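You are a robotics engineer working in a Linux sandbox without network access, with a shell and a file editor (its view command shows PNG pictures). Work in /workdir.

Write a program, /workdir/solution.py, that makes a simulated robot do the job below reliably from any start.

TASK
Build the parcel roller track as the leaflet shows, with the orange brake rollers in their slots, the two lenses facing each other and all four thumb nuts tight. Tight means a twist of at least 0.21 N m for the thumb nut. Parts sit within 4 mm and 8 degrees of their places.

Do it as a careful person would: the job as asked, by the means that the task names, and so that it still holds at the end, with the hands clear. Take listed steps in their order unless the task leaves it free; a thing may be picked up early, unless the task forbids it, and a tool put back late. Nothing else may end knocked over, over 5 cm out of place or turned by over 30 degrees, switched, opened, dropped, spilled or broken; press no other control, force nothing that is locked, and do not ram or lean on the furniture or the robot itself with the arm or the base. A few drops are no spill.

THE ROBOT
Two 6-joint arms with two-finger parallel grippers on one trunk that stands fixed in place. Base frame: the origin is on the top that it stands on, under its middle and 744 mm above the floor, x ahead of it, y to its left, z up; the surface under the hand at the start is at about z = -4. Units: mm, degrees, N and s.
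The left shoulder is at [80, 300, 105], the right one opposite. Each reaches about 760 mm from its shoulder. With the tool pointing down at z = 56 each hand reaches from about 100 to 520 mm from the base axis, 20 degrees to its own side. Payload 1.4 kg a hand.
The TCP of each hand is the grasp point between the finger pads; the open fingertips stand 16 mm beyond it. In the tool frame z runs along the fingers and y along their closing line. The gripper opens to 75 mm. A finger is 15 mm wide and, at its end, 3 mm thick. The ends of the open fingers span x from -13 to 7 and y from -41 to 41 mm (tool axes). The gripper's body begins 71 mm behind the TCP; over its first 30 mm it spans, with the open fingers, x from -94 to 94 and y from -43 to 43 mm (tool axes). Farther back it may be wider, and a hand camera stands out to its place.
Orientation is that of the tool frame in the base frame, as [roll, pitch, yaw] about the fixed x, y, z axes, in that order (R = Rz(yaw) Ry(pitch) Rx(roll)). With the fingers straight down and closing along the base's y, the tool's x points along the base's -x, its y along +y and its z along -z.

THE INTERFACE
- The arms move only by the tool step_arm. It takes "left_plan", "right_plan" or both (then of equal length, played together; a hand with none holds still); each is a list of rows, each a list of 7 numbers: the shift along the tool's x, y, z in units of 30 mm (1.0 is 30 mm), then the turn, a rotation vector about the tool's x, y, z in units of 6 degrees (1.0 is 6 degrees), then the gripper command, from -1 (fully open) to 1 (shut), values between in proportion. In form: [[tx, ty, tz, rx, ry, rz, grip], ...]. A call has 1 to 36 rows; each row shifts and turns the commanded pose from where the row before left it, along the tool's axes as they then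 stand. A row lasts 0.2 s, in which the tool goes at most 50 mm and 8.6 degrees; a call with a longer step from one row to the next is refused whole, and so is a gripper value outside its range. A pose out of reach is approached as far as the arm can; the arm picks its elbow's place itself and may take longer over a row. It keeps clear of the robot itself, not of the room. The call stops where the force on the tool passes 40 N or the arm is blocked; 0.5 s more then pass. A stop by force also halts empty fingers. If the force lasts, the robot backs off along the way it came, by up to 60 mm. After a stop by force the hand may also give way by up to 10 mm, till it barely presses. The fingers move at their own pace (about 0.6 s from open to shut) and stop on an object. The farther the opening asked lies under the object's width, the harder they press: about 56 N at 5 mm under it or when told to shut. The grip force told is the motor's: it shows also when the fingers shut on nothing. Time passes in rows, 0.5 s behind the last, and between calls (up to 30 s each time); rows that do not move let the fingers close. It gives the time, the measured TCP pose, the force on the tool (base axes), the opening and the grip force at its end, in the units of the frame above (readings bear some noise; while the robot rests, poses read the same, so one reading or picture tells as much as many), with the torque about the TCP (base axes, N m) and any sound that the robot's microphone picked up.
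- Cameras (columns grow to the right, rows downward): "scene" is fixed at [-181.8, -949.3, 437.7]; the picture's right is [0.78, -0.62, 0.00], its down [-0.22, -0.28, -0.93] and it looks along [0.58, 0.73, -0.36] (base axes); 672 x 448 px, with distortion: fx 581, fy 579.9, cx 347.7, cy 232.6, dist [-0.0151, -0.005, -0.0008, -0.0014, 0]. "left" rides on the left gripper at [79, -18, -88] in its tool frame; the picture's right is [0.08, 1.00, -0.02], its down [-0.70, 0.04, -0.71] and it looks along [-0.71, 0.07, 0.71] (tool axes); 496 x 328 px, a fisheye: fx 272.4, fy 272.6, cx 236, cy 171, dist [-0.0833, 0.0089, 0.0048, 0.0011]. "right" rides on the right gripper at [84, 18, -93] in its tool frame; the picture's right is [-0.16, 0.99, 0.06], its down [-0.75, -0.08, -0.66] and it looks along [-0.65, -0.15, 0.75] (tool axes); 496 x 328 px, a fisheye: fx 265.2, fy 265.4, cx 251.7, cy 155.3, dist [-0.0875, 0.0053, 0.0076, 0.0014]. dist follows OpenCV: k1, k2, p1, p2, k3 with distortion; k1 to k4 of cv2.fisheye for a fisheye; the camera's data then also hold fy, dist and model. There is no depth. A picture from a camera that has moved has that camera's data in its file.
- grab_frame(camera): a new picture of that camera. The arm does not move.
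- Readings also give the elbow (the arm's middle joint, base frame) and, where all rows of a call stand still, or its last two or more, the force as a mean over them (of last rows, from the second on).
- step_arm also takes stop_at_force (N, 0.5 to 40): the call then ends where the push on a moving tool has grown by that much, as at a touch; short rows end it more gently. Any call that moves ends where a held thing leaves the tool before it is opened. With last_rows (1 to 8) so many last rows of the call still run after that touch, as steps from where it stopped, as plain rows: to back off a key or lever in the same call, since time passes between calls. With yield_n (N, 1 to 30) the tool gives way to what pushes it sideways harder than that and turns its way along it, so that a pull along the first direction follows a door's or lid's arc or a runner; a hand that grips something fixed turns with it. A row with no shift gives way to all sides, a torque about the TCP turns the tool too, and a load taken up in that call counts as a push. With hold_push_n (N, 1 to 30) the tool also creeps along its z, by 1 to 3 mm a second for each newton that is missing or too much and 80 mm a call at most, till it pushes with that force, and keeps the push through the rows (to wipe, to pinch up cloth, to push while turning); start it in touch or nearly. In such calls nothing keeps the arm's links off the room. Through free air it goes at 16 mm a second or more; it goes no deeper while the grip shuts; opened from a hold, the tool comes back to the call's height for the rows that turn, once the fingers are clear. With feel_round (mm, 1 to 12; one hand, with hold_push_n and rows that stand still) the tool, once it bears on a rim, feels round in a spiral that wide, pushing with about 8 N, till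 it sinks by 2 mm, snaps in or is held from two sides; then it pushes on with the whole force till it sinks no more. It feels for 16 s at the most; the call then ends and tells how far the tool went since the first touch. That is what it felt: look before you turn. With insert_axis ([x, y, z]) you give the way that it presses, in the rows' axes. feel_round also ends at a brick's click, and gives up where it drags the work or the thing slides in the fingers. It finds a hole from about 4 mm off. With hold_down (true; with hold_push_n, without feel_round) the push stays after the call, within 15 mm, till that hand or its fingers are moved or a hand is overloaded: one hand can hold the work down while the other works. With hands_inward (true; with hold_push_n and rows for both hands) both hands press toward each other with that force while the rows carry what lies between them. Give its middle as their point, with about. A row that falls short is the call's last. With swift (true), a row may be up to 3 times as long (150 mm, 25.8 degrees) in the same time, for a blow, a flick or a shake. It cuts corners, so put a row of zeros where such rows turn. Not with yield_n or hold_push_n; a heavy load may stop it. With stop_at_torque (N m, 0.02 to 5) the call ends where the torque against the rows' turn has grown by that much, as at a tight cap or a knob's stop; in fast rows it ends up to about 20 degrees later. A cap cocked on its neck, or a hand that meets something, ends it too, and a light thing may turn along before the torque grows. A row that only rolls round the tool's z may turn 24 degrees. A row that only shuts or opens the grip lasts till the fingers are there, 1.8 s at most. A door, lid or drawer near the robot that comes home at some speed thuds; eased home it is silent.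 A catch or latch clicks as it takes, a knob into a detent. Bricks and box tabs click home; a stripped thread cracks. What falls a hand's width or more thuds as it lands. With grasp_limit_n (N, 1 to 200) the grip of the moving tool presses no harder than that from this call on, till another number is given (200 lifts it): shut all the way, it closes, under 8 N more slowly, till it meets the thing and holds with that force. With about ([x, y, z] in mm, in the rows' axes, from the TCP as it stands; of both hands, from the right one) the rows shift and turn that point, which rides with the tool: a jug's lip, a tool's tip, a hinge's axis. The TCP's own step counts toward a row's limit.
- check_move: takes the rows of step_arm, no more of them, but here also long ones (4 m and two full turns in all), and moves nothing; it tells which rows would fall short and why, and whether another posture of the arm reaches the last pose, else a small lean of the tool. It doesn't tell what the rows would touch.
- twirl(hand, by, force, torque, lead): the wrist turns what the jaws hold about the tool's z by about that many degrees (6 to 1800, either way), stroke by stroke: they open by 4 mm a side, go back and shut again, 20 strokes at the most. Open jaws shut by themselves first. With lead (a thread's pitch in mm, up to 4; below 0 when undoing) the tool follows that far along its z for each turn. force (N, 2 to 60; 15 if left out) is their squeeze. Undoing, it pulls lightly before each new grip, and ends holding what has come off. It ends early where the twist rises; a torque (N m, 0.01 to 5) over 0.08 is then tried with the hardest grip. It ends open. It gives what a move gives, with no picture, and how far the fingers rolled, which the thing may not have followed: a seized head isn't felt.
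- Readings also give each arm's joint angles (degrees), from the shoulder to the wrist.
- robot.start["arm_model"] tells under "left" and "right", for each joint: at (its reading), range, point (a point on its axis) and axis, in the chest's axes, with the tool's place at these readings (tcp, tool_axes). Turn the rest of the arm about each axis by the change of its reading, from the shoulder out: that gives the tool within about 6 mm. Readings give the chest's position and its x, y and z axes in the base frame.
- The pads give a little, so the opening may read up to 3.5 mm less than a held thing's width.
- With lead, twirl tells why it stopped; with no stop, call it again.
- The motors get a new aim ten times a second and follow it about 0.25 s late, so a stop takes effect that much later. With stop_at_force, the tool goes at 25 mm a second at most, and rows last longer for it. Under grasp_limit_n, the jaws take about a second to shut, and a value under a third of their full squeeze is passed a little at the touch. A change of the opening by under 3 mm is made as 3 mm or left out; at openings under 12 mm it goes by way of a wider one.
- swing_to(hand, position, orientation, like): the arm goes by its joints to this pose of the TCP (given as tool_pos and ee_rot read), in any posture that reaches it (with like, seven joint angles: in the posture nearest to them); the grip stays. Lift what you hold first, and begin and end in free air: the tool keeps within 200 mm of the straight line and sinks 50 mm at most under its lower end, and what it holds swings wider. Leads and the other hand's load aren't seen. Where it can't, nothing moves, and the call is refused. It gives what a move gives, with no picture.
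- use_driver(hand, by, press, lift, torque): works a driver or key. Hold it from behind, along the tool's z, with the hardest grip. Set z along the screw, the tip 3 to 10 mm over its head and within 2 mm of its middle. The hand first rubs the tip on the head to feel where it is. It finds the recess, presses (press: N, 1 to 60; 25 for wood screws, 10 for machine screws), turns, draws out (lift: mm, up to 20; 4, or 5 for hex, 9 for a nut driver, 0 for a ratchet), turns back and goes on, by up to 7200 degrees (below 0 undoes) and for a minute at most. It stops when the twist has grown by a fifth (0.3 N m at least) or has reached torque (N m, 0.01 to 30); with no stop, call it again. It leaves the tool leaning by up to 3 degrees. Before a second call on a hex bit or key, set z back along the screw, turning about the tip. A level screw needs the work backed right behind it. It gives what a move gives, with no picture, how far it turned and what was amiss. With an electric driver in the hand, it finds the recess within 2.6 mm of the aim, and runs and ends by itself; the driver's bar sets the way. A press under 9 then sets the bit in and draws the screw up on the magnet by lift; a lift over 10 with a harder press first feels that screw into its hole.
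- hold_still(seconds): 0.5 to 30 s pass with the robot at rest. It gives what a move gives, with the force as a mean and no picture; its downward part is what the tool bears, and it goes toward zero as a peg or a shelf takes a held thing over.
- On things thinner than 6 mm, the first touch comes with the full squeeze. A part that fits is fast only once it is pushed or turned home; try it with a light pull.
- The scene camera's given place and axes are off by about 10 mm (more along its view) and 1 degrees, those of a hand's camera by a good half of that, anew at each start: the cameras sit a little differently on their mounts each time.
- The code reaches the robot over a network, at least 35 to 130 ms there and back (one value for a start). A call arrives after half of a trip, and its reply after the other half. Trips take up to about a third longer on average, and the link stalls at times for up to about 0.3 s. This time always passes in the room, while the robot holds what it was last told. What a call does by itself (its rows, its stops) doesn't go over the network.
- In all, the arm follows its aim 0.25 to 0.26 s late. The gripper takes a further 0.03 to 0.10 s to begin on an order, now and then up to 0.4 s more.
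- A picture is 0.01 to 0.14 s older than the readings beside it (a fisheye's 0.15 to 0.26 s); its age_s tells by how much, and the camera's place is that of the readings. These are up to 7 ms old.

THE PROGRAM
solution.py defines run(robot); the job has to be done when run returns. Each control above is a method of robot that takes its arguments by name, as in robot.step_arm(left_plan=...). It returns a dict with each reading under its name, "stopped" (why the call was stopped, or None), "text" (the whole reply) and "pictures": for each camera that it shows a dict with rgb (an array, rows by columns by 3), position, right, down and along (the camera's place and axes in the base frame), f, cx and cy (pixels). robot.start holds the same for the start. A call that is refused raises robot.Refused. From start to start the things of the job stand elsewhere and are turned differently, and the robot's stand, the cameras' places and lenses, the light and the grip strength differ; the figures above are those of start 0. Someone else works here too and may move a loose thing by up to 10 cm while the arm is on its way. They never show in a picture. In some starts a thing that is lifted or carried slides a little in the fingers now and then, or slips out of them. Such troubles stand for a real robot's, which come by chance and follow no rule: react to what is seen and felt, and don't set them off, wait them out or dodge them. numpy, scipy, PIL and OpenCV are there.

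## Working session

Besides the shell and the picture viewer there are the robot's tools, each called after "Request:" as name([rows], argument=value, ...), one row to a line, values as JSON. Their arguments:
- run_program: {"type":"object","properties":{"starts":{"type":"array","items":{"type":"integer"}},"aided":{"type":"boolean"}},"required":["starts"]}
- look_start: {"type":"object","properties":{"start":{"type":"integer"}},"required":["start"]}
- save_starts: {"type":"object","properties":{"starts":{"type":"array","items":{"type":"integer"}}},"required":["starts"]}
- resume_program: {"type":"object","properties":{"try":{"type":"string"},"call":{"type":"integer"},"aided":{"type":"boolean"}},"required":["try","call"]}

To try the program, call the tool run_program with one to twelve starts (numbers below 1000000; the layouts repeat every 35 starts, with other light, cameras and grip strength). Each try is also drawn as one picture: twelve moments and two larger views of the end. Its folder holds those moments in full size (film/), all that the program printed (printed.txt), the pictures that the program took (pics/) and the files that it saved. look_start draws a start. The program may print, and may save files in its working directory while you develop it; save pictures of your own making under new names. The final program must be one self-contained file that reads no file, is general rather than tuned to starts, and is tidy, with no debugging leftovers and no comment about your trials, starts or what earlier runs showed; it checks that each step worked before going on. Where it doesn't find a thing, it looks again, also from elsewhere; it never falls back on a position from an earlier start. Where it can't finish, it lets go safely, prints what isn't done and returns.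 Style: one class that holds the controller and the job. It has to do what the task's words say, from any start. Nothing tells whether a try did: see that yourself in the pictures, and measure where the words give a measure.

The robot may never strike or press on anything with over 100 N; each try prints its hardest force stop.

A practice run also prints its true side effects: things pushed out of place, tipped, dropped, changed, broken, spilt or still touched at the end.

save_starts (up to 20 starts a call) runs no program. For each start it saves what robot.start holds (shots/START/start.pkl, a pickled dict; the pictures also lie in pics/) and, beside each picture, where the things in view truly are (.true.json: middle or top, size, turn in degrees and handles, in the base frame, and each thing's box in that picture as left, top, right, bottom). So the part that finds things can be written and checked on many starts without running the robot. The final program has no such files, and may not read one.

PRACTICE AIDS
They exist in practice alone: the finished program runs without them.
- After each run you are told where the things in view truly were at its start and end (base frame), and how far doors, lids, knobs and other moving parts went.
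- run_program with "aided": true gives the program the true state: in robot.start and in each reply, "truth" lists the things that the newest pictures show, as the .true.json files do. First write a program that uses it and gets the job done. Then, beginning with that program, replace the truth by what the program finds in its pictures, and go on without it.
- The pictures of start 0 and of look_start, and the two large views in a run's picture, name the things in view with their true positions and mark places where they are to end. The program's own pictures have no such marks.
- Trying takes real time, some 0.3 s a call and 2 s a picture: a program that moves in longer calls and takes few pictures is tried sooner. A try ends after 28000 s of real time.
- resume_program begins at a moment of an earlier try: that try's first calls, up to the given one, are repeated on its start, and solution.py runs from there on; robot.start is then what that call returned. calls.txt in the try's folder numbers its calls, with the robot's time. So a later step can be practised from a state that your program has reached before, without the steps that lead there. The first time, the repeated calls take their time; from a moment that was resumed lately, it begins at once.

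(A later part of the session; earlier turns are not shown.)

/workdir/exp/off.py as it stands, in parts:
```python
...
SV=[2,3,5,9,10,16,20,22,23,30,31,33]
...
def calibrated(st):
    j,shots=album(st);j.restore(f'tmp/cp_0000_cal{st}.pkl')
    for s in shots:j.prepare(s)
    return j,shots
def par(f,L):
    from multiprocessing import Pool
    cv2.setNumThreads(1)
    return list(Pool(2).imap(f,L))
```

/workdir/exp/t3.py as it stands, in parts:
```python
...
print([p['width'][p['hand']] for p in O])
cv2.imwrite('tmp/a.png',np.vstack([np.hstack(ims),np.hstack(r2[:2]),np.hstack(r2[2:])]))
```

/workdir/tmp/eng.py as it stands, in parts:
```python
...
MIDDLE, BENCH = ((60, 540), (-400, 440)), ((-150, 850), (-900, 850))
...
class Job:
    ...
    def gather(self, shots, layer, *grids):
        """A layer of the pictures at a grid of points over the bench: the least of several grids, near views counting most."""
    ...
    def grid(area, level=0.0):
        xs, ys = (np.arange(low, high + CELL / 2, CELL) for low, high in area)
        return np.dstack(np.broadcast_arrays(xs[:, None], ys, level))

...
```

```bash
cd /workdir; cat src/30_motion.py src/40_survey.py
```

```text
    # ---- Moving

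    @staticmethod
    def tool_reading(reply, hand):
        return pose(reply[hand + "_tool_pos"], Rotation.from_euler("xyz", reply[hand + "_ee_rot"], degrees=True).as_matrix())

    def read(self, hand, tool):
        arm, joints = self.arm[hand], self.joints_for(hand, tool)
        moved = joints - arm.joints
        moved *= np.abs(moved) > 0.06
        arm.joints, arm.sag = joints, SAG * self.torques(hand, joints, WEIGHTS)
        arm.play = np.clip(arm.play + moved / PLAY, -1, 1)
        keep = np.exp(-np.abs(moved).max() / 25 - np.minimum(np.abs(moved) / 2, 0.15))
        self.loosen(arm.slack, SLACK * np.sqrt(1 - keep ** 2), keep)
        arm.fingers.mesh = finger_mesh(round(arm.width))

    def order(self, control, **arguments):
        reply = self.reply = getattr(self.robot, control)(**arguments)
        for hand, arm in self.arm.items():
            arm.width = reply[hand + "_width"]
            self.read(hand, self.tool_reading(reply, hand))
        return reply

    def anchor(self, hand, aim):
        """Sets the commanded pose outright, since it creeps over many rows and is lost at a stop."""
        self.arm[hand].aim = aim
        with suppress(self.robot.Refused):
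            self.order("swing_to", hand=hand, position=aim[:3, 3].tolist(),
                       orientation=Rotation.from_matrix(aim[:3, :3]).as_euler("xyz", degrees=True).tolist())

    def send(self, hand, commands, **options):
        """Commands joint angles one after the other. Tells whether the robot went through them all."""
        arm, rows = self.arm[hand], []
        for goal in self.links(hand, commands)[-1]:
            step = inverse(arm.aim) @ goal
            for left in range(int(max(np.linalg.norm(step[:3, 3]) / 49, np.linalg.norm(rotvec(step[:3, :3])) / 8.4)) + 1, 0, -1):
                step = inverse(arm.aim) @ goal
                step = np.append(step[:3, 3], rotvec(step[:3, :3])) / left
                arm.aim = arm.aim @ nudge(step)
                rows.append([*(step / np.repeat([30, 6], 3)).tolist(), arm.grip])
        for first in range(0, len(rows), 36):
            reply = self.order("step_arm", **{hand + "_plan": rows[first:first + 36]}, **options)
            if reply["stopped"] or "out of reach" in reply["text"]:
                self.anchor(hand, self.tool_reading(reply, hand))
                return False
        return True

    def follow(self, hand, postures, rest=2, free=True, push=0.0, **options):
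        """Goes through true joint angles. While a joint moves, its command runs ahead by what its friction takes.

        In free air it learns that friction. With a push (N) it bears down so hard for a moment at the end.
        """
        arm, last, commands = self.arm[hand], self.posture(hand), []
        before, shift = arm.joints, arm.joints - PLAY * arm.play + arm.sag - last
        load = [(6, FITS[arm.held.kind].weight * self.size ** 3, arm.held.local[:3, 3])] if arm.held else []
        way, travel = np.zeros(6), np.zeros(6)
        for joints in postures:
            moving = np.abs(joints - last) > 0.03
            way, travel = np.where(moving, np.sign(joints - last), way), travel + moving * np.abs(joints - last)
            last = np.where(moving, joints, last)
            own, borne = self.torques(hand, last, WEIGHTS), self.torques(hand, last, load)
            neutral = np.where(way, last + shift - SAG * own + PLAY * way, before) - GIVE * borne - 0.03 * own
            lead = way * (FRICTION + DRAG * np.abs(own + borne)) + (way < 0) * arm.trim[0] + (way > 0) * arm.trim[1]
            commands.append(neutral + lead + GIVE * self.torques(hand, last, [(6, push, (0, 0, 10))]))
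        went = self.send(hand, np.array(commands + commands[-1:] * rest + [neutral]), **options)
        arm.play = np.where(travel > 1.5, way, arm.play)
        if went and free:
            trust = np.where(np.abs(arm.joints - before) < 0.06, 0.8, 0.3) * [way < 0, way > 0]
            arm.trim = np.clip(arm.trim + trust * (last - self.posture(hand)), -0.9, 0.9)
        self.note("follow", hand=hand, way=way, travel=travel, lead=commands[-1] - arm.joints, q=arm.joints, err=postures[-1] - self.posture(hand), held=arm.held and arm.held.kind, free=free)  # DEV
        return went

    def miss(self, hand, goal, point):
        """How far a point of the tool has to shift, and the tool to turn, to reach a pose."""
        tool = self.tool(hand)
        return np.append(apply(goal, point) - apply(tool, point), rotvec(goal[:3, :3] @ tool[:3, :3].T))

    def steer(self, hand, goal, point, weights, free=True):
        """A small step toward a pose by as few joints as pays, since each joint that moves adds its jerk."""
        tool, slopes = self.tool_frame(hand)
        slopes = weights[:, None] * (adjoint(pose(-apply(tool, point))) @ slopes[:, self.arm[hand].slack])
        miss, options = weights * self.miss(hand, goal, point), []
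        for used in np.array(list(product((0, 1), repeat=6)))[1:]:
            step = np.linalg.lstsq(slopes * used, miss, rcond=1e-3)[0]
            options.append((np.square(miss - slopes @ step).sum() + np.square(slopes * used * JERK).sum(), step))
        step = min(options, key=lambda option: option[0])[1]
        return self.follow(hand, self.posture(hand) + np.outer([0.6, 1], step), free=free)

    def line(self, start, goal, step):
        shift, turn = goal[:3, 3] - start[:3, 3], rotvec(goal[:3, :3] @ start[:3, :3].T)
        count = int(max(np.linalg.norm(shift), 3 * np.linalg.norm(turn)) / step) + 2
        return np.array([pose(start[:3, 3] + share * shift, rot(share * turn) @ start[:3, :3])
                         for share in np.linspace(0, 1, count + 1)[1:]])

    def glide(self, hand, goal, step=8.0, **manner):
        """Moves the tool along a straight line, as far as the arm reaches."""
        postures = self.posture_for(hand, self.line(self.tool(hand), goal, step))
        postures = postures[np.cumsum(np.isnan(postures[:, 0])) == 0]
        return len(postures) > 0 and self.follow(hand, postures, **manner)

    # ---- Keeping clear

    def hand_points(self, hand, opening=None):
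        """Points all over the hand in the tool's frame: as it is, with what it holds, or empty and opened as given."""
        arm = self.arm[hand]
        sections = finger_sections(arm.width if opening is None else opening)
        points = [lattice(*zip(*spans), 45) for spans in HULL[6]]
        points.append(np.linspace(sections[:, :-1], sections[:, 1:], 2, endpoint=False).reshape(-1, 3))
        if arm.held is not None and opening is None:
            shape = arm.held.mesh
            points.append(apply(inverse(self.tool(hand)) @ self.where(arm.held), self.size * lattice(shape.low, shape.high, 36)))
        return np.vstack(points)

    def clearance(self, hand, postures, points=None, skip=(), alone=False, floor=True, limit=40.0):
        """How far the arm and its load stay from everything, for many postures. Alone, it ignores the other arm."""
        arm, points = self.arm[hand], self.hand_points(hand) if points is None else points
        frames = self.stand(hand) @ np.array(self.links(hand, postures))
        own = distance_to(arm.hull[1].mesh, apply(np.linalg.inv(frames[1]) @ frames[6], points)).min(1)
        points = np.hstack([apply(frames[6], points)]
                           + [apply(frames[link], lattice(*zip(*HULL[link][0]), 75)) for link in (2, 3)])
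        gaps = np.minimum(points[..., 2] - (self.bench if floor else -np.inf), limit)
        for thing, frame in self.scenery():
            if thing.parent == hand and thing is not arm.hull[-1] or thing in skip or alone and thing.parent == OTHER[hand]:
                continue
            shape, scale = thing.mesh, self.scale_of(thing)
            bounds = apply(frame, box(*zip(shape.low * scale, shape.high * scale)))
            near = ((points > bounds.min(0) - limit) & (points < bounds.max(0) + limit)).all(2)
            if near.any():
                gaps[near] = np.minimum(gaps[near], scale * distance_to(shape, apply(inverse(frame), points[near]) / scale))
        return np.minimum(gaps.min(1), own)

    def route(self, hand, goal, alone=False):
        """A clear way to a posture: the direct one if it will do, else one that arches over or round."""
        start = self.posture(hand)
        share = np.linspace(0, 1, int(np.abs(goal - start).max() / 7) + 12)[:, None]
        ends = self.clearance(hand, np.array([start, goal]), alone=alone)
        limit = min(self.leeway(hand, start), self.leeway(hand, goal), 0) - 0.01
        for spread in (0, 0.25, 0.5, 0.8, 1.1, 1.5, 1.5, 2, 2, 2.5):
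            detours = spread * self.random.normal([0, -12, -12, 0, 0, 0], [8, 10, 12, 12, 8, 10], (10 if spread else 1, 1, 6))
            paths = start + (goal - start) * share ** 2 * (3 - 2 * share) + detours * np.sin(np.pi * share)
            paths = paths[self.leeway(hand, paths).min(1) >= limit]
            if not len(paths):
                continue
            flat = paths.reshape(-1, 6)
            places = self.links(hand, flat)[-1][:, :3, 3].reshape(len(paths), -1, 3)
            needs = [end - 1 + 0.2 * np.linalg.norm(places - places[:, [k]], axis=2) for k, end in zip((0, -1), ends)]
            clear = (self.clearance(hand, flat, alone=alone).reshape(len(paths), -1) >= np.minimum(np.minimum(*needs), 28)).all(1)
            if clear.any():
                return min(paths[clear], key=lambda path: np.abs(np.diff(path, axis=0)).sum())
        return None

    def travel(self, hand, goal):
        """Takes the arm to a posture through free air, gathering and losing speed gently."""
        path = self.route(hand, goal)
        if path is None:
            raise Trouble(f"no clear way for the {hand} arm")
        tools = self.links(hand, path)[-1]
        shifts = np.linalg.norm(np.diff(tools[:, :3, 3], axis=0), axis=1)
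        turns = np.linalg.norm(rotvec(tools[1:, :3, :3] @ tools[:-1, :3, :3].transpose(0, 2, 1)), axis=1)
        rows = np.append(0, np.cumsum(np.maximum(shifts / 45, turns / 8) + 1e-6))
        marks = rows[-1] * (1 - np.cos(np.linspace(0, np.pi, int(1.6 * rows[-1]) + 4)[1:])) / 2
        return self.follow(hand, np.column_stack([np.interp(marks, rows, joint) for joint in path.T]), rest=1)

    def viewpoint(self, hand, target, distance, elevation=55, azimuth=None):
        """A clear posture from which the hand's camera sees a point, about as far off and as steeply as asked."""
        count, mount = 4000, inverse(self.tool(hand)) @ self.where(self.arm[hand].camera)
        draws = self.random.normal(size=(count, 5)) * 1.3
        azimuths, rolls = self.random.uniform(-180, 180, (2, count))
        sights = Rotation.from_euler("zyz", np.column_stack([rolls, 90 + elevation + 14 * draws[:, 0], azimuths]), degrees=True)
        aside = Rotation.from_euler("xy", draws[:, 1:3] * (3, 8) - (15, 0), degrees=True)
        cameras = np.tile(np.eye(4), (count, 1, 1))
        cameras[:, :3, :3] = (sights * aside).as_matrix()
        cameras[:, :3, 3] = target - sights.apply((0, 0, 1)) * distance * np.exp(0.2 * draws[:, [3]])
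        postures = self.posture_for(hand, cameras @ inverse(mount))
        costs = np.square(draws[:, :4]).sum(1) + np.abs(postures - self.posture(hand)).max(1) / 40
        if azimuth is not None:
            costs += (wrap(azimuths - azimuth) / 25) ** 2
        best = np.argsort(costs)[:min(80, np.isfinite(costs).sum())]
        others = [(thing, frame) for thing, frame in self.scenery() if thing.parent != hand]
        for number in best[self.clearance(hand, postures[best]) >= 35] if len(best) else []:
            back = inverse(cameras[number])
            sight = apply(back, target)
            if self.cast([(thing, back @ frame) for thing, frame in others], unit(sight)[None]).depth[0] > np.linalg.norm(sight) - 45:
                return postures[number]
        return None

    # ---- Finding things

    @contextmanager
    def recalled(self, shot):
        """Thinks the arms back to where they stood for a picture."""
        now = self.stance()
        self.take_stance(shot.stance)
        yield
        self.take_stance(now)

    def stance(self):
        return [(arm.joints, arm.sag, arm.play, arm.fingers.mesh) for arm in self.arm.values()]

    def take_stance(self, stance):
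        for arm, state in zip(self.arm.values(), stance):
            arm.joints, arm.sag, arm.play, arm.fingers.mesh = state
            self.loosen(arm.slack, SLACK, keep=0.0)

    def prepare(self, shot):
        """Notes where a picture was taken from and which of its pixels the arms leave free."""
        with self.recalled(shot):
            shot.camera = self.where(self.arm[shot.hand].camera)
            arms = [(thing, frame) for thing, frame in self.stage(shot) if thing.parent in HANDS]
        pixels = np.moveaxis(np.indices(shot.valid.shape)[::-1, 2::4, 2::4], 0, -1)
        hidden = self.cast(arms, self.rays(shot.lens, pixels).reshape(-1, 3)).thing.reshape(pixels.shape[:2]) >= 0
        hidden = cv2.dilate(hidden.astype(np.float32), np.ones((3, 3)))
        shot.free = shot.valid * (1 - cv2.resize(hidden, shot.valid.shape[::-1]))

    def gather(self, shots, layer, *grids):
        """A layer of the pictures at a grid of points over the bench: the least of several grids, near views counting most."""
        total, weights = 0.0, 0.02
        for shot in shots:
            seen = [cv2.transform(grid, (inverse(shot.camera) @ pose([0, 0, self.bench]))[:3]) for grid in grids]
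            pixels = [self.project(shot.lens, points) for points in seen]
            free, value = (np.min([self.sample(image, at) for at in pixels], 0) for image in (shot.free, shot.layers[layer]))
            weight = free * (400 ** 2 / np.maximum(np.square(seen[0]).sum(-1), 250 ** 2)) ** 3
            total, weights = total + weight * value, weights + weight
        return (total / weights).astype(np.float32)

    @staticmethod
    def grid(area, level=0.0):
        xs, ys = (np.arange(low, high + CELL / 2, CELL) for low, high in area)
        return np.dstack(np.broadcast_arrays(xs[:, None], ys, level))

    def candidates(self, shots, kind, area, count):
        """The places where a part's cross section best fits the bench as seen from above, each as (fit, pose)."""
        sign, shape = SIGNS[kind], self.meshes[kind]
        seen = self.gather(shots, sign.layer, *(self.grid(area, level * self.size) for level in sign.levels))
        reach = CELL * int((sign.reach * self.size + 16) / CELL)
        window = self.grid([(-reach, reach)] * 2) / self.size + (0, 0, sign.levels[-1] - sign.lift)
        section = cv2.GaussianBlur((distance_to(shape, window) < 0).astype(np.float32), (0, 0), 0.7)
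        yaws, fits = np.arange(0, sign.period, 360 / sign.reach), []
        for yaw in yaws:
            inside = cv2.warpAffine(section, cv2.getRotationMatrix2D([reach / CELL] * 2, yaw, 1), section.shape)
            near = cv2.dilate(inside, cv2.getStructuringElement(cv2.MORPH_ELLIPSE, (9, 9)))
            near /= near.sum()
            inside -= (inside * near).sum()
            spread = cv2.filter2D(seen ** 2, -1, near) - cv2.filter2D(seen, -1, near) ** 2
            fits.append(cv2.filter2D(seen, -1, inside * near) / np.sqrt((spread + sign.faint ** 2) * (inside ** 2 * near).sum()))
        best, which, places, found = np.max(fits, 0), np.argmax(fits, 0), self.grid(area, sign.lift * self.size), []
        for thing in self.parts + self.furniture:
            if thing.parent is None:
                best[self.covers(thing.mesh, self.where(thing), self.scale_of(thing), places, 8)] = 0
        for _ in range(count):
            cell = np.unravel_index(best.argmax(), best.shape)
            found.append((best[cell], pose(places[cell], rot([0, 0, yaws[which[cell]]]))))
            best[self.covers(shape, found[-1][1], self.size * np.array([1.8, 1]), places, 16)] = 0
        return found

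    @staticmethod
    def covers(shape, frame, scale, points, margin):
        """Which points lie over or under a shape's bounding box."""
        local = apply(inverse(frame), points)[..., :2]
        return ((local > shape.low[:2] * scale - margin) & (local < shape.high[:2] * scale + margin)).all(-1)

    def review(self, shots, thing, most=4):
        """Fits a thing to the stored pictures that show it best. Returns the mean share of its outline that was found."""
        points = apply(self.where(thing), self.scale_of(thing) * lattice(thing.mesh.low, thing.mesh.high, 60))

        def worth(shot):
            seen = apply(inverse(shot.camera), points)
            return (self.sample(shot.free, self.project(shot.lens, seen)[None]) / np.linalg.norm(seen, axis=1)).sum()

        shares = []
        for shot in sorted(shots, key=worth, reverse=True)[:most]:
            with self.recalled(shot):
                shares.append(self.match(shot, thing))
        shares = [share for share in shares if share is not None]
        return sum(shares) / (len(shares) + 0.2)

    def find_base(self, shots):
        """Finds the base plate by its arrow, then the kit's size and both arms' calibration from its outline."""
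        for shot in shots:
            self.prepare(shot)
            shot.fit, shot.arrow = self.candidates([shot], "base", MIDDLE, 1)[0]
        best = [max((shot for shot in shots if shot.hand == hand), key=lambda shot: shot.fit) for hand in HANDS]
        if min(shot.fit for shot in best) < 0.55:
            raise Trouble("the base plate isn't seen")
        self.base = self.new_thing("base", None, best[0].arrow, [50, 50, 0, 0, 0, 10])
        self.parts.append(self.base)
        for shot in shots:
            if shot in best or shot.fit > 0.8:
                with self.recalled(shot):
                    for end in ([-70, 0, KIT.plate], [70, 0, KIT.plate]):
                        self.sight(shot, self.base, end, apply(inverse(shot.camera) @ pose([0, 0, self.bench]) @ shot.arrow, end))
        start, trials = (self.mean, self.cov), []
        for size in (0.93, 0.965, 1.0, 1.035, 1.07):
            self.mean, self.cov = start
            self.observe(np.eye(1, len(self.mean)), [size - self.size], [0.012])
            share = sum(self.review([shot for shot in shots if shot.hand == hand], self.base) for hand in HANDS)
            trials.append((share, self.mean, self.cov))
        self.say("sizes", np.array([(trial[0], trial[1][0]) for trial in trials]).ravel())  # DEV
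        _, self.mean, self.cov = max(trials, key=lambda trial: trial[0])

    def sight(self, shot, thing, point, ray):
        """Notes that a point of a thing lies on a ray of the camera."""
        seen = apply(inverse(self.where(self.arm[shot.hand].camera)) @ self.where(thing), point)
        across = np.linalg.svd([ray])[2][1:]
        self.observe(across @ adjoint(pose(-seen))[:3] @ self.seen_slopes(shot, thing)[:6], -across @ seen, [4, 4])
```

```bash
cd /workdir; cat src/50_plan.py src/60_handle.py dev/common.py dev/aid.py
```

```text
    # ---- Choosing grips

    def grips(self, thing):
        """Ways to hold a part, as tool poses in its frame, and how awkward each is."""
        fit, grips, costs = FITS[thing.kind], [], []
        spins = (0, -12, 12, -24, 24) if thing.kind in ("roller", "brake") else (0,)
        for yaw, shift, spin, tilt in product(fit.yaws, fit.shifts, spins, range(-60, 61, 6)):
            turn = rot([spin, 0, 0]) @ rot([0, 0, yaw]) @ rot([0, 180 + tilt, 0])
            grips.append(pose(self.size * np.array([shift, 0, fit.height]), turn) @ pose([0, 0, fit.depth - FINGER[0][0]]))
            costs.append((tilt / 25) ** 2 + (spin / 14) ** 2 + (shift / 18) ** 2)
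        return np.array(grips), np.array(costs)

    def variants(self, thing, frame):
        """The poses that put a part in the same place."""
        if thing.kind in ("roller", "brake"):
            return [frame @ pose(turn=rot([0, 0, yaw]) @ rot([spin, 0, 0])) for yaw in (0, 180) for spin in range(-48, 49, 12)]
        yaws = {"nut": range(0, 360, 15), "sensor": [0], "reflector": [0]}.get(thing.kind, (0, 180))
        return [frame @ pose(turn=rot([0, 0, yaw])) for yaw in yaws]

    def strain(self, hand, tools, rise):
        """How near to its limits the arm comes at tool poses and above them; infinite where it can't get there."""
        leeway = np.minimum(*(self.leeway(hand, self.posture_for(hand, pose([0, 0, lift]) @ tools)) for lift in (0, rise)))
        return np.nan_to_num(5 * np.exp(-leeway / 4), nan=np.inf)

    def room(self, hand, thing, tools, opening):
        """The gap that an open hand has at tool poses and on the way up from them."""
        points, lifts = self.hand_points(hand, opening), np.array([pose([0, 0, lift]) for lift in (0, 12, 25)])
        postures = self.posture_for(hand, lifts[:, None] @ tools).reshape(-1, 6)
        gaps = self.clearance(hand, postures, points, skip=[thing], alone=True, floor=False, limit=12).reshape(3, -1).min(0)
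        return np.where(apply(tools, points)[..., 2].min(1) > self.bench + 1, gaps, -1)

    def choose_grip(self, thing, goal, rise):
        """The best hand and grip that both take a part from where it is and set it down at a pose, or None."""
        (grips, awkward), here = self.grips(thing), self.where(thing)
        goals, width, best = np.array(self.variants(thing, goal)), FITS[thing.kind].width * self.size, None
        for hand in HANDS:
            ends = goals[:, None] @ grips
            lean = np.degrees(np.arccos(np.clip(-ends[..., 2, 2], -1, 1)))
            across = np.degrees(np.arcsin(np.clip(ends[..., 2, 1], -1, 1)))
            costs = self.strain(hand, ends, rise) + (across / 10) ** 2 + (lean / 50) ** 2
            which = costs.argmin(0)
            costs = costs.min(0) + awkward + self.strain(hand, here @ grips, 30)
            few = np.argsort(costs)[:min(60, np.isfinite(costs).sum())]
            if not len(few):
                continue
            gaps = np.array([self.room(hand, thing, here @ grips[few], width + 8),
                             self.room(hand, thing, ends[which[few], few], width + 3)])
            costs = costs[few] + np.where(gaps > 0, 6 * np.exp(-gaps / 4), np.inf).sum(0)
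            number = few[costs.argmin()]
            if costs.min() < (best.cost if best else np.inf):
                best = Record(cost=costs.min(), hand=hand, grip=grips[number], variant=inverse(goal) @ goals[which[number]])
                best.gaps = gaps[:, costs.argmin()]  # DEV
        return best

    def seats(self, brake_slots):
        """Where the parts go, in the base plate's frame at size 1 and in the leaflet's order."""
        k = KIT
        rollers = [("brake" if slot in brake_slots else "roller",
                    pose([(slot - 3.5) * k.pitch, 0, k.axis], rot([0, 0, 90]))) for slot in range(8)]
        steps = [[("rail", pose([0, y, k.plate])) for y in (k.stud_y, -k.stud_y)],
                 [seat for seat in rollers if seat[0] == "roller"], [seat for seat in rollers if seat[0] == "brake"],
                 [("bar", pose([0, y, k.plate + 34])) for y in (k.stud_y, -k.stud_y)],
                 [("nut", pose([x, y, k.thread])) for x in (-k.stud_x, k.stud_x) for y in (k.stud_y, -k.stud_y)],
                 [("reflector", pose([k.post_x, k.post_y, k.post_top - FITS["reflector"].entry], rot([0, 0, -90]))),
                  ("sensor", pose([k.post_x, -k.post_y, k.post_top - FITS["sensor"].entry], rot([0, 0, 90]))),
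                  ("stop", pose([k.pocket_x, 0, k.plate], rot([0, 0, 90])))]]
        return [[Record(kind=kind, local=local, part=None) for kind, local in step] for step in steps]

    def on_base(self, local):
        return self.where(self.base) @ pose(self.size * local[:3, 3], local[:3, :3])

    # ---- Handling

    def set_grip(self, hand, width, wait=True):
        arm = self.arm[hand]
        arm.grip = float(np.clip(1 - 2 * width / FULL_OPENING, -1, 1))
        if wait:
            self.order("step_arm", **{hand + "_plan": [[0] * 6 + [arm.grip]] * 3})

    def go(self, hand, posture):
        """Travels to a posture, sending the other arm to rest if it is in the way."""
        other = OTHER[hand]
        crowded = self.clearance(hand, posture[None], limit=70) < self.clearance(hand, posture[None], limit=70, alone=True)
        apart = np.linalg.norm(self.links(hand, posture)[-1][:3, 3] - self.tool(other)[:3, 3]) > 300
        if crowded or not apart or self.route(hand, posture) is None:
            self.rest(other)
        self.travel(hand, posture)

    def rest(self, hand):
        if np.abs(self.posture(hand) - REST[hand]).max() > 5:
            self.travel(hand, REST[hand])

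    def above(self, hand, tool, most):
        """The posture as high over a tool pose as the arm reaches, up to a given height."""
        postures = self.posture_for(hand, np.array([pose([0, 0, lift]) @ tool for lift in np.arange(most, -1, -3)]))
        postures = postures[np.isfinite(postures[:, 0])]
        if not len(postures):
            raise Trouble(f"out of the {hand} arm's reach")
        return postures[0]

    def settle(self, hand, goal, point, weights, tolerance, tries=6):
        for _ in range(tries):
            if np.linalg.norm(weights * self.miss(hand, goal, point)) < tolerance:
                break
            self.steer(hand, goal, point, weights)

    def pick(self, hand, thing, grip):
        arm, width = self.arm[hand], FITS[thing.kind].width * self.size

        def aim(lift=0.0):
            return pose([0, 0, lift]) @ self.where(thing) @ grip

        gap = self.room(hand, thing, aim()[None], width + 8)[0]
        self.set_grip(hand, width + np.clip(4 + gap, 7, 16), wait=False)
        self.go(hand, self.above(hand, aim(), 60))
        self.look(hand)
        self.glide(hand, aim(thing.mesh.high[2] * self.size - grip[2, 3] + 20))
        self.look(hand)
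        self.glide(hand, aim(), step=6)
        self.settle(hand, aim(), [0, 0, 10], np.array([1, 1, 0.8, 0.3, 0.3, 0.6]), 1.2, tries=3)
        self.say("at grip", self.miss(hand, aim(), [0, 0, 10]))  # DEV
        self.set_grip(hand, 0)
        self.say("width", arm.width, width)  # DEV
        local = inverse(self.tool(hand)) @ self.where(thing)
        nominal = inverse(grip)
        centre = self.size * np.array([0, 0, FITS[thing.kind].height])
        turn = rot([0, rotvec(local[:3, :3] @ nominal[:3, :3].T)[1], 0]) @ nominal[:3, :3]
        self.attach(thing, hand, pose(apply(local, centre) * (1, 0, 1) - turn @ centre, turn), [1, 0.6, 1, 0.7, 1.5, 0.5])
        arm.held = thing
        self.glide(hand, pose([0, 0, 60]) @ self.tool(hand))
        self.look(hand)
        self.say("held", thing.share, self.mean[thing.delta])  # DEV

    def doubt(self, thing, points):
        """How well points of a part are known against the base plate, across the vertical."""
        (frame, slopes), base_slopes = self.frame(thing), self.frame(self.base)[1]
        moves = np.array([adjoint(pose(-point))[:2] @ (slopes - base_slopes) for point in apply(frame, points)])
        return np.sqrt(np.einsum("pij,jk,pik->p", moves, self.cov, moves))

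    def place(self, hand, thing, seat, variant):
        arm, fit = self.arm[hand], FITS[thing.kind]
        entry, reach = fit.entry * self.size, thing.mesh.high[0] * self.size
        weights = np.array([1, 1, 0.25, 0.6, 0.6, max(np.radians(reach), 0.3)])
        ends = np.outer([-0.92, 0.92], [reach, 0, 0])

        def held():
            return inverse(self.tool(hand)) @ self.where(thing)

        def aim(lift):
            return pose([0, 0, lift]) @ self.on_base(seat.local) @ variant @ inverse(held())

        def show(what):  # DEV
            e = apply(inverse(self.on_base(seat.local) @ variant) @ self.where(thing), ends) - ends  # DEV
            self.say(what, e.ravel(), "sd", self.doubt(thing, ends), "sh", np.array([thing.share or 0, self.base.share or 0]), self.mean[thing.delta], self.robot.last.get(hand + "_ft_force", ""))  # DEV

        self.go(hand, self.above(hand, aim(entry), 30))
        self.look(hand)
        show("hover")  # DEV
        self.glide(hand, aim(entry + 10), step=5)
        self.look(hand)
        show("near")  # DEV
        if thing.kind in ("rail", "bar"):
            for end in apply(self.where(thing), ends):
                view = self.viewpoint(OTHER[hand], end, 190, 40)
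                if view is not None:
                    self.travel(OTHER[hand], view)
                    self.look(OTHER[hand])
                    show("other")  # DEV
        self.settle(hand, aim(entry + 3), held()[:3, 3], weights, 0.8)
        self.look(hand)
        show("set")  # DEV
        self.settle(hand, aim(entry + 3), held()[:3, 3], weights, 0.8)
        self.steer(hand, aim(entry - 3), held()[:3, 3], weights, free=False)
        show("in")  # DEV
        if thing.kind == "nut": return aim, show  # DEV
        self.glide(hand, aim(entry - 12), step=3, free=False)
        show("in2")  # DEV
        self.glide(hand, aim(-3), step=5, free=False)
        show("down")  # DEV
        for push in (6, 12, 20):
            self.follow(hand, [self.posture(hand)], rest=4, free=False, push=push)
            show("push")  # DEV
        self.look(hand)
        show("down")  # DEV
        self.set_grip(hand, fit.width * self.size + 5)
        arm.held, seat.part = None, thing
        self.attach(thing, self.base, seat.local @ variant, [1, 1, 2, 1, 1, 0.5])
        self.glide(hand, pose([0, 0, 70]) @ self.tool(hand), step=6)
        self.look(hand)
        self.say("after", thing.share, self.mean[thing.delta], "base", self.mean[self.base.delta])  # DEV


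import pickle, time, traceback, sys, os
np.set_printoptions(precision=2, suppress=True, linewidth=200)
KN = {'track base': 'base', 'slotted rail': 'rail', 'guide bar': 'bar', 'roller': 'roller', 'brake roller': 'brake', 'end stop': 'stop', 'light sensor': 'sensor', 'reflector': 'reflector', 'thumb nut': 'nut'}


class Spy:
    def __init__(s, robot):
        s.r, s.start, s.Refused, s.log, s.truth = robot, robot.start, robot.Refused, [], robot.start.get('truth')

    def __getattr__(s, name):
        def f(**k):
            try: r = getattr(s.r, name)(**k)
            except s.Refused as e:
                s.log.append((name, k, str(e))); print(len(s.log), 'REFUSED', name, str(e)[:200]); raise
            s.log.append((name, k, {a: b for a, b in r.items() if a != 'pictures'})); s.truth = r.get('truth', s.truth); s.last = r
            extra = {a: b for a, b in r.items() if b is not None and not a.startswith(('left_', 'right_', 'chest')) and a not in ('t', 'text', 'pictures', 'truth') and 'allow a turn' not in a and 'stopped in' not in a}
            if extra and name != 'grab_frame': print(len(s.log), name, str(extra)[:400])
            return r
        return f


class Dev(Job):
    def __init__(self, robot):
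        self.notes = []; self.out = open('say.txt', 'w') if hasattr(robot, 'step_arm') else sys.stdout
        if 'CP' in globals(): self.robot = Spy(robot)
        else: super().__init__(Spy(robot))

    def note(self, what, **k): self.notes.append(dict(what=what, call=len(self.robot.log), tag=getattr(self, 'tag', ''), **k))
    def say(self, *a): print(len(self.robot.log), *[round(x, 2) if isinstance(x, float) else x for x in a], file=self.out, flush=True)
    def checkpoint(self, name, **more):
        import types
        class P(pickle.Pickler):
            def reducer_override(s, o): return (types.SimpleNamespace, (), vars(o)) if isinstance(o, Record) else NotImplemented
        n = len(self.robot.log) + getattr(self, 'n0', 0)
        with open(f'cp_{n:04d}_{name}.pkl', 'wb') as f: P(f).dump(({k: v for k, v in vars(self).items() if k not in ('robot', 'out', 'notes', 'album')} | dict(n0=n), more))
    def restore(self, path):
        class U(pickle.Unpickler):
            def find_class(s, m, n): return Record if n == 'SimpleNamespace' else super().find_class(m, n)
        st, more = U(open(path, 'rb') if isinstance(path, str) else path).load(); vars(self).update(st); return Record(**more)
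    def report(self, *a): pass
    def save(self): pickle.dump(dict(log=self.robot.log, notes=self.notes, start={a: b for a, b in self.robot.start.items() if a != 'pictures'}), open('rec.pkl', 'wb'))


def run(robot):
    j = Dev(robot)
    try: main(j)
    except Exception: traceback.print_exc(file=sys.stdout)
    j.save()


def from_truth(j, tr, sd=1.0):
    b = [t for t in tr if t['name'] == 'track base'][0]
    j.mean[:2] = b['size'][0] / 400, b['foot_top_z'][0]; j.cov[:2, :2] = np.diag([.001, .3]) ** 2
    for t in tr:
        k = KN[t['name']]; z = t['centre'][2] - j.bench if k in ('roller', 'brake') else t['foot_top_z'][0] - j.bench if k == 'stop' else 0
        yaw = t['yaw'] + (90 if k in ('roller', 'brake', 'stop', 'sensor') else -90 if k == 'reflector' else 0)
        j.parts.append(j.new_thing(k, None, pose([*t['centre'][:2], z], rot([0, 0, yaw])), np.array([.3, .3, .4 if z else 0, 0, 0, .3]) * sd))


def draw(j, shot, z=2):
    im = (np.clip(shot.rgb / np.percentile(shot.rgb, 98), 0, 1) ** 0.8 * 255).astype(np.uint8)[..., ::-1]; im = cv2.resize(im, None, fx=z, fy=z, interpolation=cv2.INTER_CUBIC)
    st = j.stage(shot)
    for t, _ in st:
        l = j.outline(shot, t, st) if t.kind != 'arm' else None
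        if l is None: continue
        for p in l.pixels: cv2.circle(im, tuple(np.round(((p + .5) * z - .5) * 4).astype(int)), 3, (255, 0, 255), -1, cv2.LINE_AA, 2)
    return im


def aided_start(j):
    from_truth(j,j.robot.start['truth']);j.base=j.parts[0];B=j.where(j.base)
    x=max(j.where(p)[0,3] for p in j.parts if p.kind=='bar')
    j.furniture.append(j.new_thing('arm',None,pose([x+70,B[1,3],0],B[:3,:3]@rot([0,0,90])),[0]*6));j.furniture[0].mesh=mesh([('arm',np.vstack([box((0,150),(-230,230),[0]),box((110,150),(-230,230),[300])]))])
    j.furniture.append(j.new_thing('arm',None,np.eye(4),[0]*6));j.furniture[1].mesh=mesh([('arm',box((-150,90),(-60,60),(0,500)))])
    for h in HANDS:j.rest(h)
    for h in HANDS:
        for x,d,el,az in((0,330,55,None),(-150,200,60,-60),(-260,200,80,30),(-300,170,50,-50),(-100,200,85,None)):
            q=j.viewpoint(h,apply(B,[x*SIDE[h],0,20]),d,el,None if az is None else az*SIDE[h])
            if q is not None: j.travel(h,q);j.look(h)
        j.rest(h)
```

```bash
cd /workdir; cat exp/off.py exp/t8.py exp/t9.py exp/t5.py dev/e3.py dev/e4.py dev/e5.py; cat tools/mont.py tools/crop.py; ls runs | tail -30; ls runs/020_start2; ls tmp | head -80
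```

```text
import glob,pickle,sys
_s=''.join(open(f).read() for f in sorted(glob.glob('src/*.py')))+open('dev/common.py').read()+open('dev/aid.py').read()
open('tmp/eng.py','w').write(_s);exec(compile(_s,'tmp/eng.py','exec'))
def job(st): return Dev(Record(start=pickle.load(open(f'shots/{st}/start.pkl','rb')),Refused=KeyError))
def things(s):
    import json;best=[]
    for c in ('scene','left','right'):
        for t in json.load(open(f'shots/{s}/pics/000_{c}.true.json'))['things']:
            if not any(b['name']==t['name'] and b['centre']==t['centre'] for b in best): best.append(t)
    return best
def load_pic(path):
    import json;d=json.load(open(path.replace('.png','.json')));d=d.get('camera_data',d);d['rgb']=cv2.imread(path)[...,::-1];return d
def shot_of(j,path,width=None):
    h='left' if 'left' in path else 'right';p=load_pic(path)
    if width is not None:j.arm[h].width=width
    j.read(h,j.camera_pose(p)@inverse(j.arm[h].camera.local));return j.develop(h,p)
SV=[2,3,5,9,10,16,20,22,23,30,31,33]
def album(st,run='020'):
    al,start=pickle.load(open(glob.glob(f'runs/{run}_start{st}/album.pkl')[0],'rb'));j=Dev(Record(start=start,Refused=KeyError));shots=[]
    for h,p,T,W in al:
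        for o in HANDS: j.arm[o].width=W[o];j.read(o,T[o])
        shots.append(j.develop(h,p))
    return j,shots
def calibrated(st):
    j,shots=album(st);j.restore(f'tmp/cp_0000_cal{st}.pkl')
    for s in shots:j.prepare(s)
    return j,shots
def par(f,L):
    from multiprocessing import Pool
    cv2.setNumThreads(1)
    return list(Pool(2).imap(f,L))
from off import *
def f(st):
    j,shots=album(st);T=things(st);t0=time.time();j.find_base(shots);b=[t for t in T if t['name']=='track base'][0]
    B=j.where(j.base);print('ST',st,B[:2,3]-b['centre'][:2],np.array([yaw_of(B)-b['yaw'],100*(j.size-b['size'][0]/400),j.bench-b['foot_top_z'][0],time.time()-t0]),flush=True)
    os.chdir('tmp');j.checkpoint(f'cal{st}');os.chdir('..')
par(f,SV)
from off import *
def f(st):
    j,shots=calibrated(st);B=j.where(j.base);rng=np.random.default_rng(0)
    def probes(P,gap):
        x,y,yaw,W,H,tilt,z0=P.T[...,None];t=np.linspace(.04,.96,12);o=np.ones(12);out=[]
        for g in (-gap,gap):
            u=np.hstack([(t-.5)*W,(t-.5)*W,o*(W/2+g),-o*(W/2+g)]);v=np.hstack([o*(0*H-g),o*(H+g),t*H,t*H])
            b=v*np.sin(np.radians(tilt));c,s=np.cos(np.radians(yaw)),np.sin(np.radians(yaw))
            out.append(j.gather(shots,'light',np.dstack([x+c*b-s*u,y+s*b+c*u,z0+v*np.cos(np.radians(tilt))])))
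        return np.clip(out[0]-out[1],-.3,.5).mean(1)
    m=np.array([*apply(B,[0,240,0])[:2],yaw_of(B)+90,420,290,35,3]);sd=np.array([30,50,4,15,30,8,2.])
    for gap in (16,12,10,8,6,5,4,3,3,2,2,2):
        P=m+sd*rng.normal(size=(1500,7));sc=probes(P,gap);E=P[np.argsort(-sc)[:50]];m,sd=E.mean(0),E.std(0)*1.2
    print(st,round(j.size,2),apply(inverse(B),[*m[:2],0])[:2],round(m[2]-yaw_of(B)-90,1),m[3:],sc.max().round(2),flush=True)
par(f,SV)
from off import *
for st in range(35):
    j=job(st);from_truth(j,things(st));j.base=j.parts[0];out=[];t0=time.time()
    for h in HANDS:j.mean[j.arm[h].offsets][3]=-2.5
    for step in j.seats((4,6)):
        if step[0].kind=='nut':continue
        o=[]
        for kind in dict.fromkeys(s.kind for s in step):
            S=sorted([s for s in step if s.kind==kind],key=lambda s:j.on_base(s.local)[1,3]);P=sorted([p for p in j.parts if p.kind==kind],key=lambda p:j.where(p)[1,3])
            for s,p in zip(S,P):
                b=j.choose_grip(p,j.on_base(s.local),FITS[kind].entry*j.size+15)
                o.append('XXX' if b is None else f'{b.hand[0]}{b.cost:<2.0f}');j.attach(p,j.base,s.local,[0]*6)
        out.append(' '.join(o))
    print(f'{st:2d}',' | '.join(out),round(time.time()-t0),flush=True)
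def main(j):
    aided_start(j);S=j.seats((4,6));P=lambda k:sorted([p for p in j.parts if p.kind==k],key=lambda p:j.where(p)[1,3])[0]
    j.parts.append(j.new_thing('nut',None,pose([170,272,0]),[1,1,0,0,0,0]))
    for s in (S[0][1],S[3][1],S[5][2],S[5][0],S[4][1]):
        p=P(s.kind);b=j.choose_grip(p,j.on_base(s.local),FITS[s.kind].entry*j.size+15);j.say('==',s.kind,b.hand,b.cost,b.grip[:3,2],b.grip[:3,3])
        j.pick(b.hand,p,b.grip);j.checkpoint(s.kind,b=b,p=p,s=s);r=j.place(b.hand,p,s,b.variant)
    aim,show=r;h=b.hand
    j.glide(h,aim(7),step=3,free=False);show('in2');j.look(h);show('in2');j.checkpoint('tw',b=b,p=p,s=s)
    for k in range(3):
        r=j.order('twirl',hand=h,by=1800,force=20,torque=0.3,lead=1.5);show('twirl');j.say(r['text'][-500:])
def main(j):
    c=j.restore(CP);h=c.b.hand;o=OTHER[h];p=c.p;s=c.s;arm=j.arm[h]
    S=j.on_base(s.local);j.rest(o);G=inverse(j.tool(h))@j.where(p)
    def yaw(): return (yaw_of(T0)-yaw_of(j.tool(h))+20)%360-20
    def show(w):
        T=j.tool(h);r=j.reply
        j.say(w,((T@G)[:3,3]-S[:3,3]),'yaw %.1f'%yaw(),r.get(h+'_torque'),r.get(h+'_ft_force'),j.arm[h].width,r[h+'_grasp_force'],'lead6 %.2f'%(j.joints_for(h,arm.aim)-arm.joints)[5])
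    T0=j.tool(h);arm.trim*=0
    def path(a,b,dz,st=7.5): return j.posture_for(h,np.array([pose(S[:3,3]+[0,0,dz],rot([0,0,-x]))@pose(-S[:3,3])@T0 for x in np.linspace(a,b,int(abs(b-a)/st)+2)[1:]]))
    def raw(P): j.send(h,P+arm.joints-j.posture(h)+np.sign(P[-1]-j.posture(h))*FRICTION)
    for k in range(14):
        dz=-min(.73*k,8)
        j.follow(h,path(0,200,dz),free=False,push=2,rest=0);raw(path(200,210,dz));show('turn')
        j.follow(h,[j.posture(h)]);j.set_grip(h,45)
        if k==0: arm.held=None;j.attach(p,j.base,s.local@pose([0,0,7]),[.1,.1,2,0,0,0])
        j.follow(h,path(210,0,dz-.7));j.anchor(h,arm.aim);j.loosen(p.delta,[0,0,1,0,0,0]);j.look(h);j.say('  nut',p.share,j.where(p)[2,3]-j.on_base(s.local)[2,3],arm.trim.mean(0))
        j.order('step_arm',**{h+'_plan':[[0]*6+[1]]*6},grasp_limit_n=12);arm.grip=1
    j.checkpoint('tight',**vars(c),T0=T0)
    j.order('step_arm',**{h+'_plan':[[0]*6+[1]]*6},grasp_limit_n=200)
    for a in range(3,60,3):
        raw(path(a-3,a,dz));show('t')
        if abs(j.reply[h+'_torque'][2])>0.75:break
    j.follow(h,[j.posture(h)]);j.set_grip(h,45)
def main(j):
    from_truth(j,j.robot.start['truth']);j.base=j.parts[0];album=[]
    def shoot(h):
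        p=j.robot.grab_frame(camera=h)['pictures'][h];album.append((h,p,{o:j.tool_reading(j.reply,o) for o in HANDS},{o:j.arm[o].width for o in HANDS}))
    for h in HANDS:j.rest(h)
    for h in HANDS:
        s=SIDE[h];j.set_grip(h,2,wait=False)
        for q1,m in ((-28,1),(0,1),(30,1),(60,1),(80,-1),(50,-1),(20,-1),(-10,-1),(-40,-1)):
            j.travel(h,np.array([q1*s,0,85,77,36*m*s,-96*m*s]));shoot(h)
        j.rest(h)
    pickle.dump((album,j.robot.start),open('album.pkl','wb'))
import sys,cv2,numpy as np
# usage: mont.py out cols scale files...
out,cols,sc=sys.argv[1],int(sys.argv[2]),float(sys.argv[3])
ims=[]
for f in sys.argv[4:]:
    im=cv2.imread(f)
    if "ROT" in __import__("os").environ: im=im[::-1,::-1]
    g=np.percentile(im,99.5)
    im=(np.clip(im/g,0,1)**0.75*255).astype(np.uint8)
    im=cv2.resize(im,None,fx=sc,fy=sc,interpolation=cv2.INTER_CUBIC)
    cv2.putText(im,f[-34:],(3,12),0,0.4,(0,255,255),1)
    ims.append(im)
h=max(i.shape[0] for i in ims);w=max(i.shape[1] for i in ims)
rows=(len(ims)+cols-1)//cols
M=np.zeros((rows*h,cols*w,3),np.uint8)
for k,i in enumerate(ims): M[k//cols*h:k//cols*h+i.shape[0],k%cols*w:k%cols*w+i.shape[1]]=i
cv2.imwrite(out,M)
import sys,cv2,numpy as np
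# crop.py out cols zoom half gain  file:x:y ...
out,cols,z,h,g=sys.argv[1],int(sys.argv[2]),float(sys.argv[3]),int(sys.argv[4]),float(sys.argv[5]);ims=[]
for a in sys.argv[6:]:
    f,x,y=a.split(':');im=cv2.getRectSubPix(cv2.imread(f),(2*h+1,2*h+1),(int(x),int(y)))
    im=(np.clip(im/(g or np.percentile(im,99)),0,1)**0.7*255).astype(np.uint8);ims.append(cv2.resize(im,None,fx=z,fy=z,interpolation=cv2.INTER_CUBIC))
ims+=[ims[0]*0]*(-len(ims)%cols)
cv2.imwrite(out,np.vstack([np.hstack(ims[i:i+cols]) for i in range(0,len(ims),cols)]))
007_start12
007_start19
007_start28
008_start11
008_start12
008_start28
009_start28
010_start12
010_start28
011_start19
012_start28
013_start28
014_start28
015_start28
016_start28
017_start28
018_start28
019_start28
020_start10
020_start16
020_start2
020_start20
020_start22
020_start23
020_start3
020_start30
020_start31
020_start33
020_start5
020_start9
album.pkl
calls.txt
film
film.png
pics
printed.txt
rec.pkl
say.txt
solution.py
a.png
a11.png
a12.png
a19.png
a28.png
b.png
ba11.pkl
ba12.pkl
ba19.pkl
ba28.pkl
cal22.pkl
cal30.pkl
cal9.pkl
cp_0000_cal10.pkl
cp_0000_cal16.pkl
cp_0000_cal2.pkl
cp_0000_cal20.pkl
cp_0000_cal22.pkl
cp_0000_cal23.pkl
cp_0000_cal3.pkl
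cp_0000_cal30.pkl
cp_0000_cal31.pkl
cp_0000_cal33.pkl
cp_0000_cal5.pkl
cp_0000_cal9.pkl
eng.py
fit11.pkl
fit12.pkl
fit19.pkl
fit28.pkl
lay.png
m.png
m0.png
```

View /workdir/start0/pics/000_scene.png

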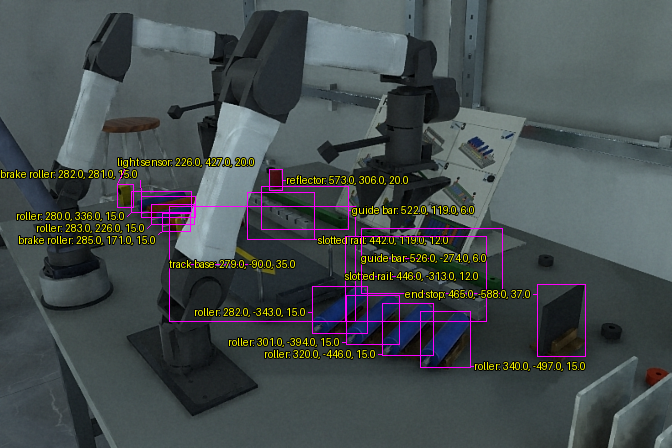

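```bash
cd /workdir; ls runs/020_start2/pics | head -8; python3 tools/mont.py tmp/m.png 4 0.9 $(ls runs/020_start2/pics/*.png | grep -v 000_ | head -18)
cat > exp/t10.py <<'E'
from off import *
def f(st):
    j,shots=calibrated(st)
    for s in shots:
        for k in range(3): s.layers[k]=np.ascontiguousarray(s.rgb[...,k])
    im=np.dstack([j.gather(shots,k,j.grid(BENCH,0.0)) for k in (2,1,0)])[::-1,::-1]
    im=(np.clip(im/200,0,1)**.8*255).astype(np.uint8).copy();cv2.putText(im,str(st),(5,20),0,.7,(0,255,255),2);return im
R=par(f,SV)
cv2.imwrite('tmp/a.png',np.vstack([np.hstack(R[i:i+3]) for i in range(0,12,3)]))
E
OMP_NUM_THREADS=1 python3 exp/t10.py
```

```text
000_left.json
000_left.png
000_right.json
000_right.png
000_scene.json
000_scene.png
006_left.json
006_left.png
```

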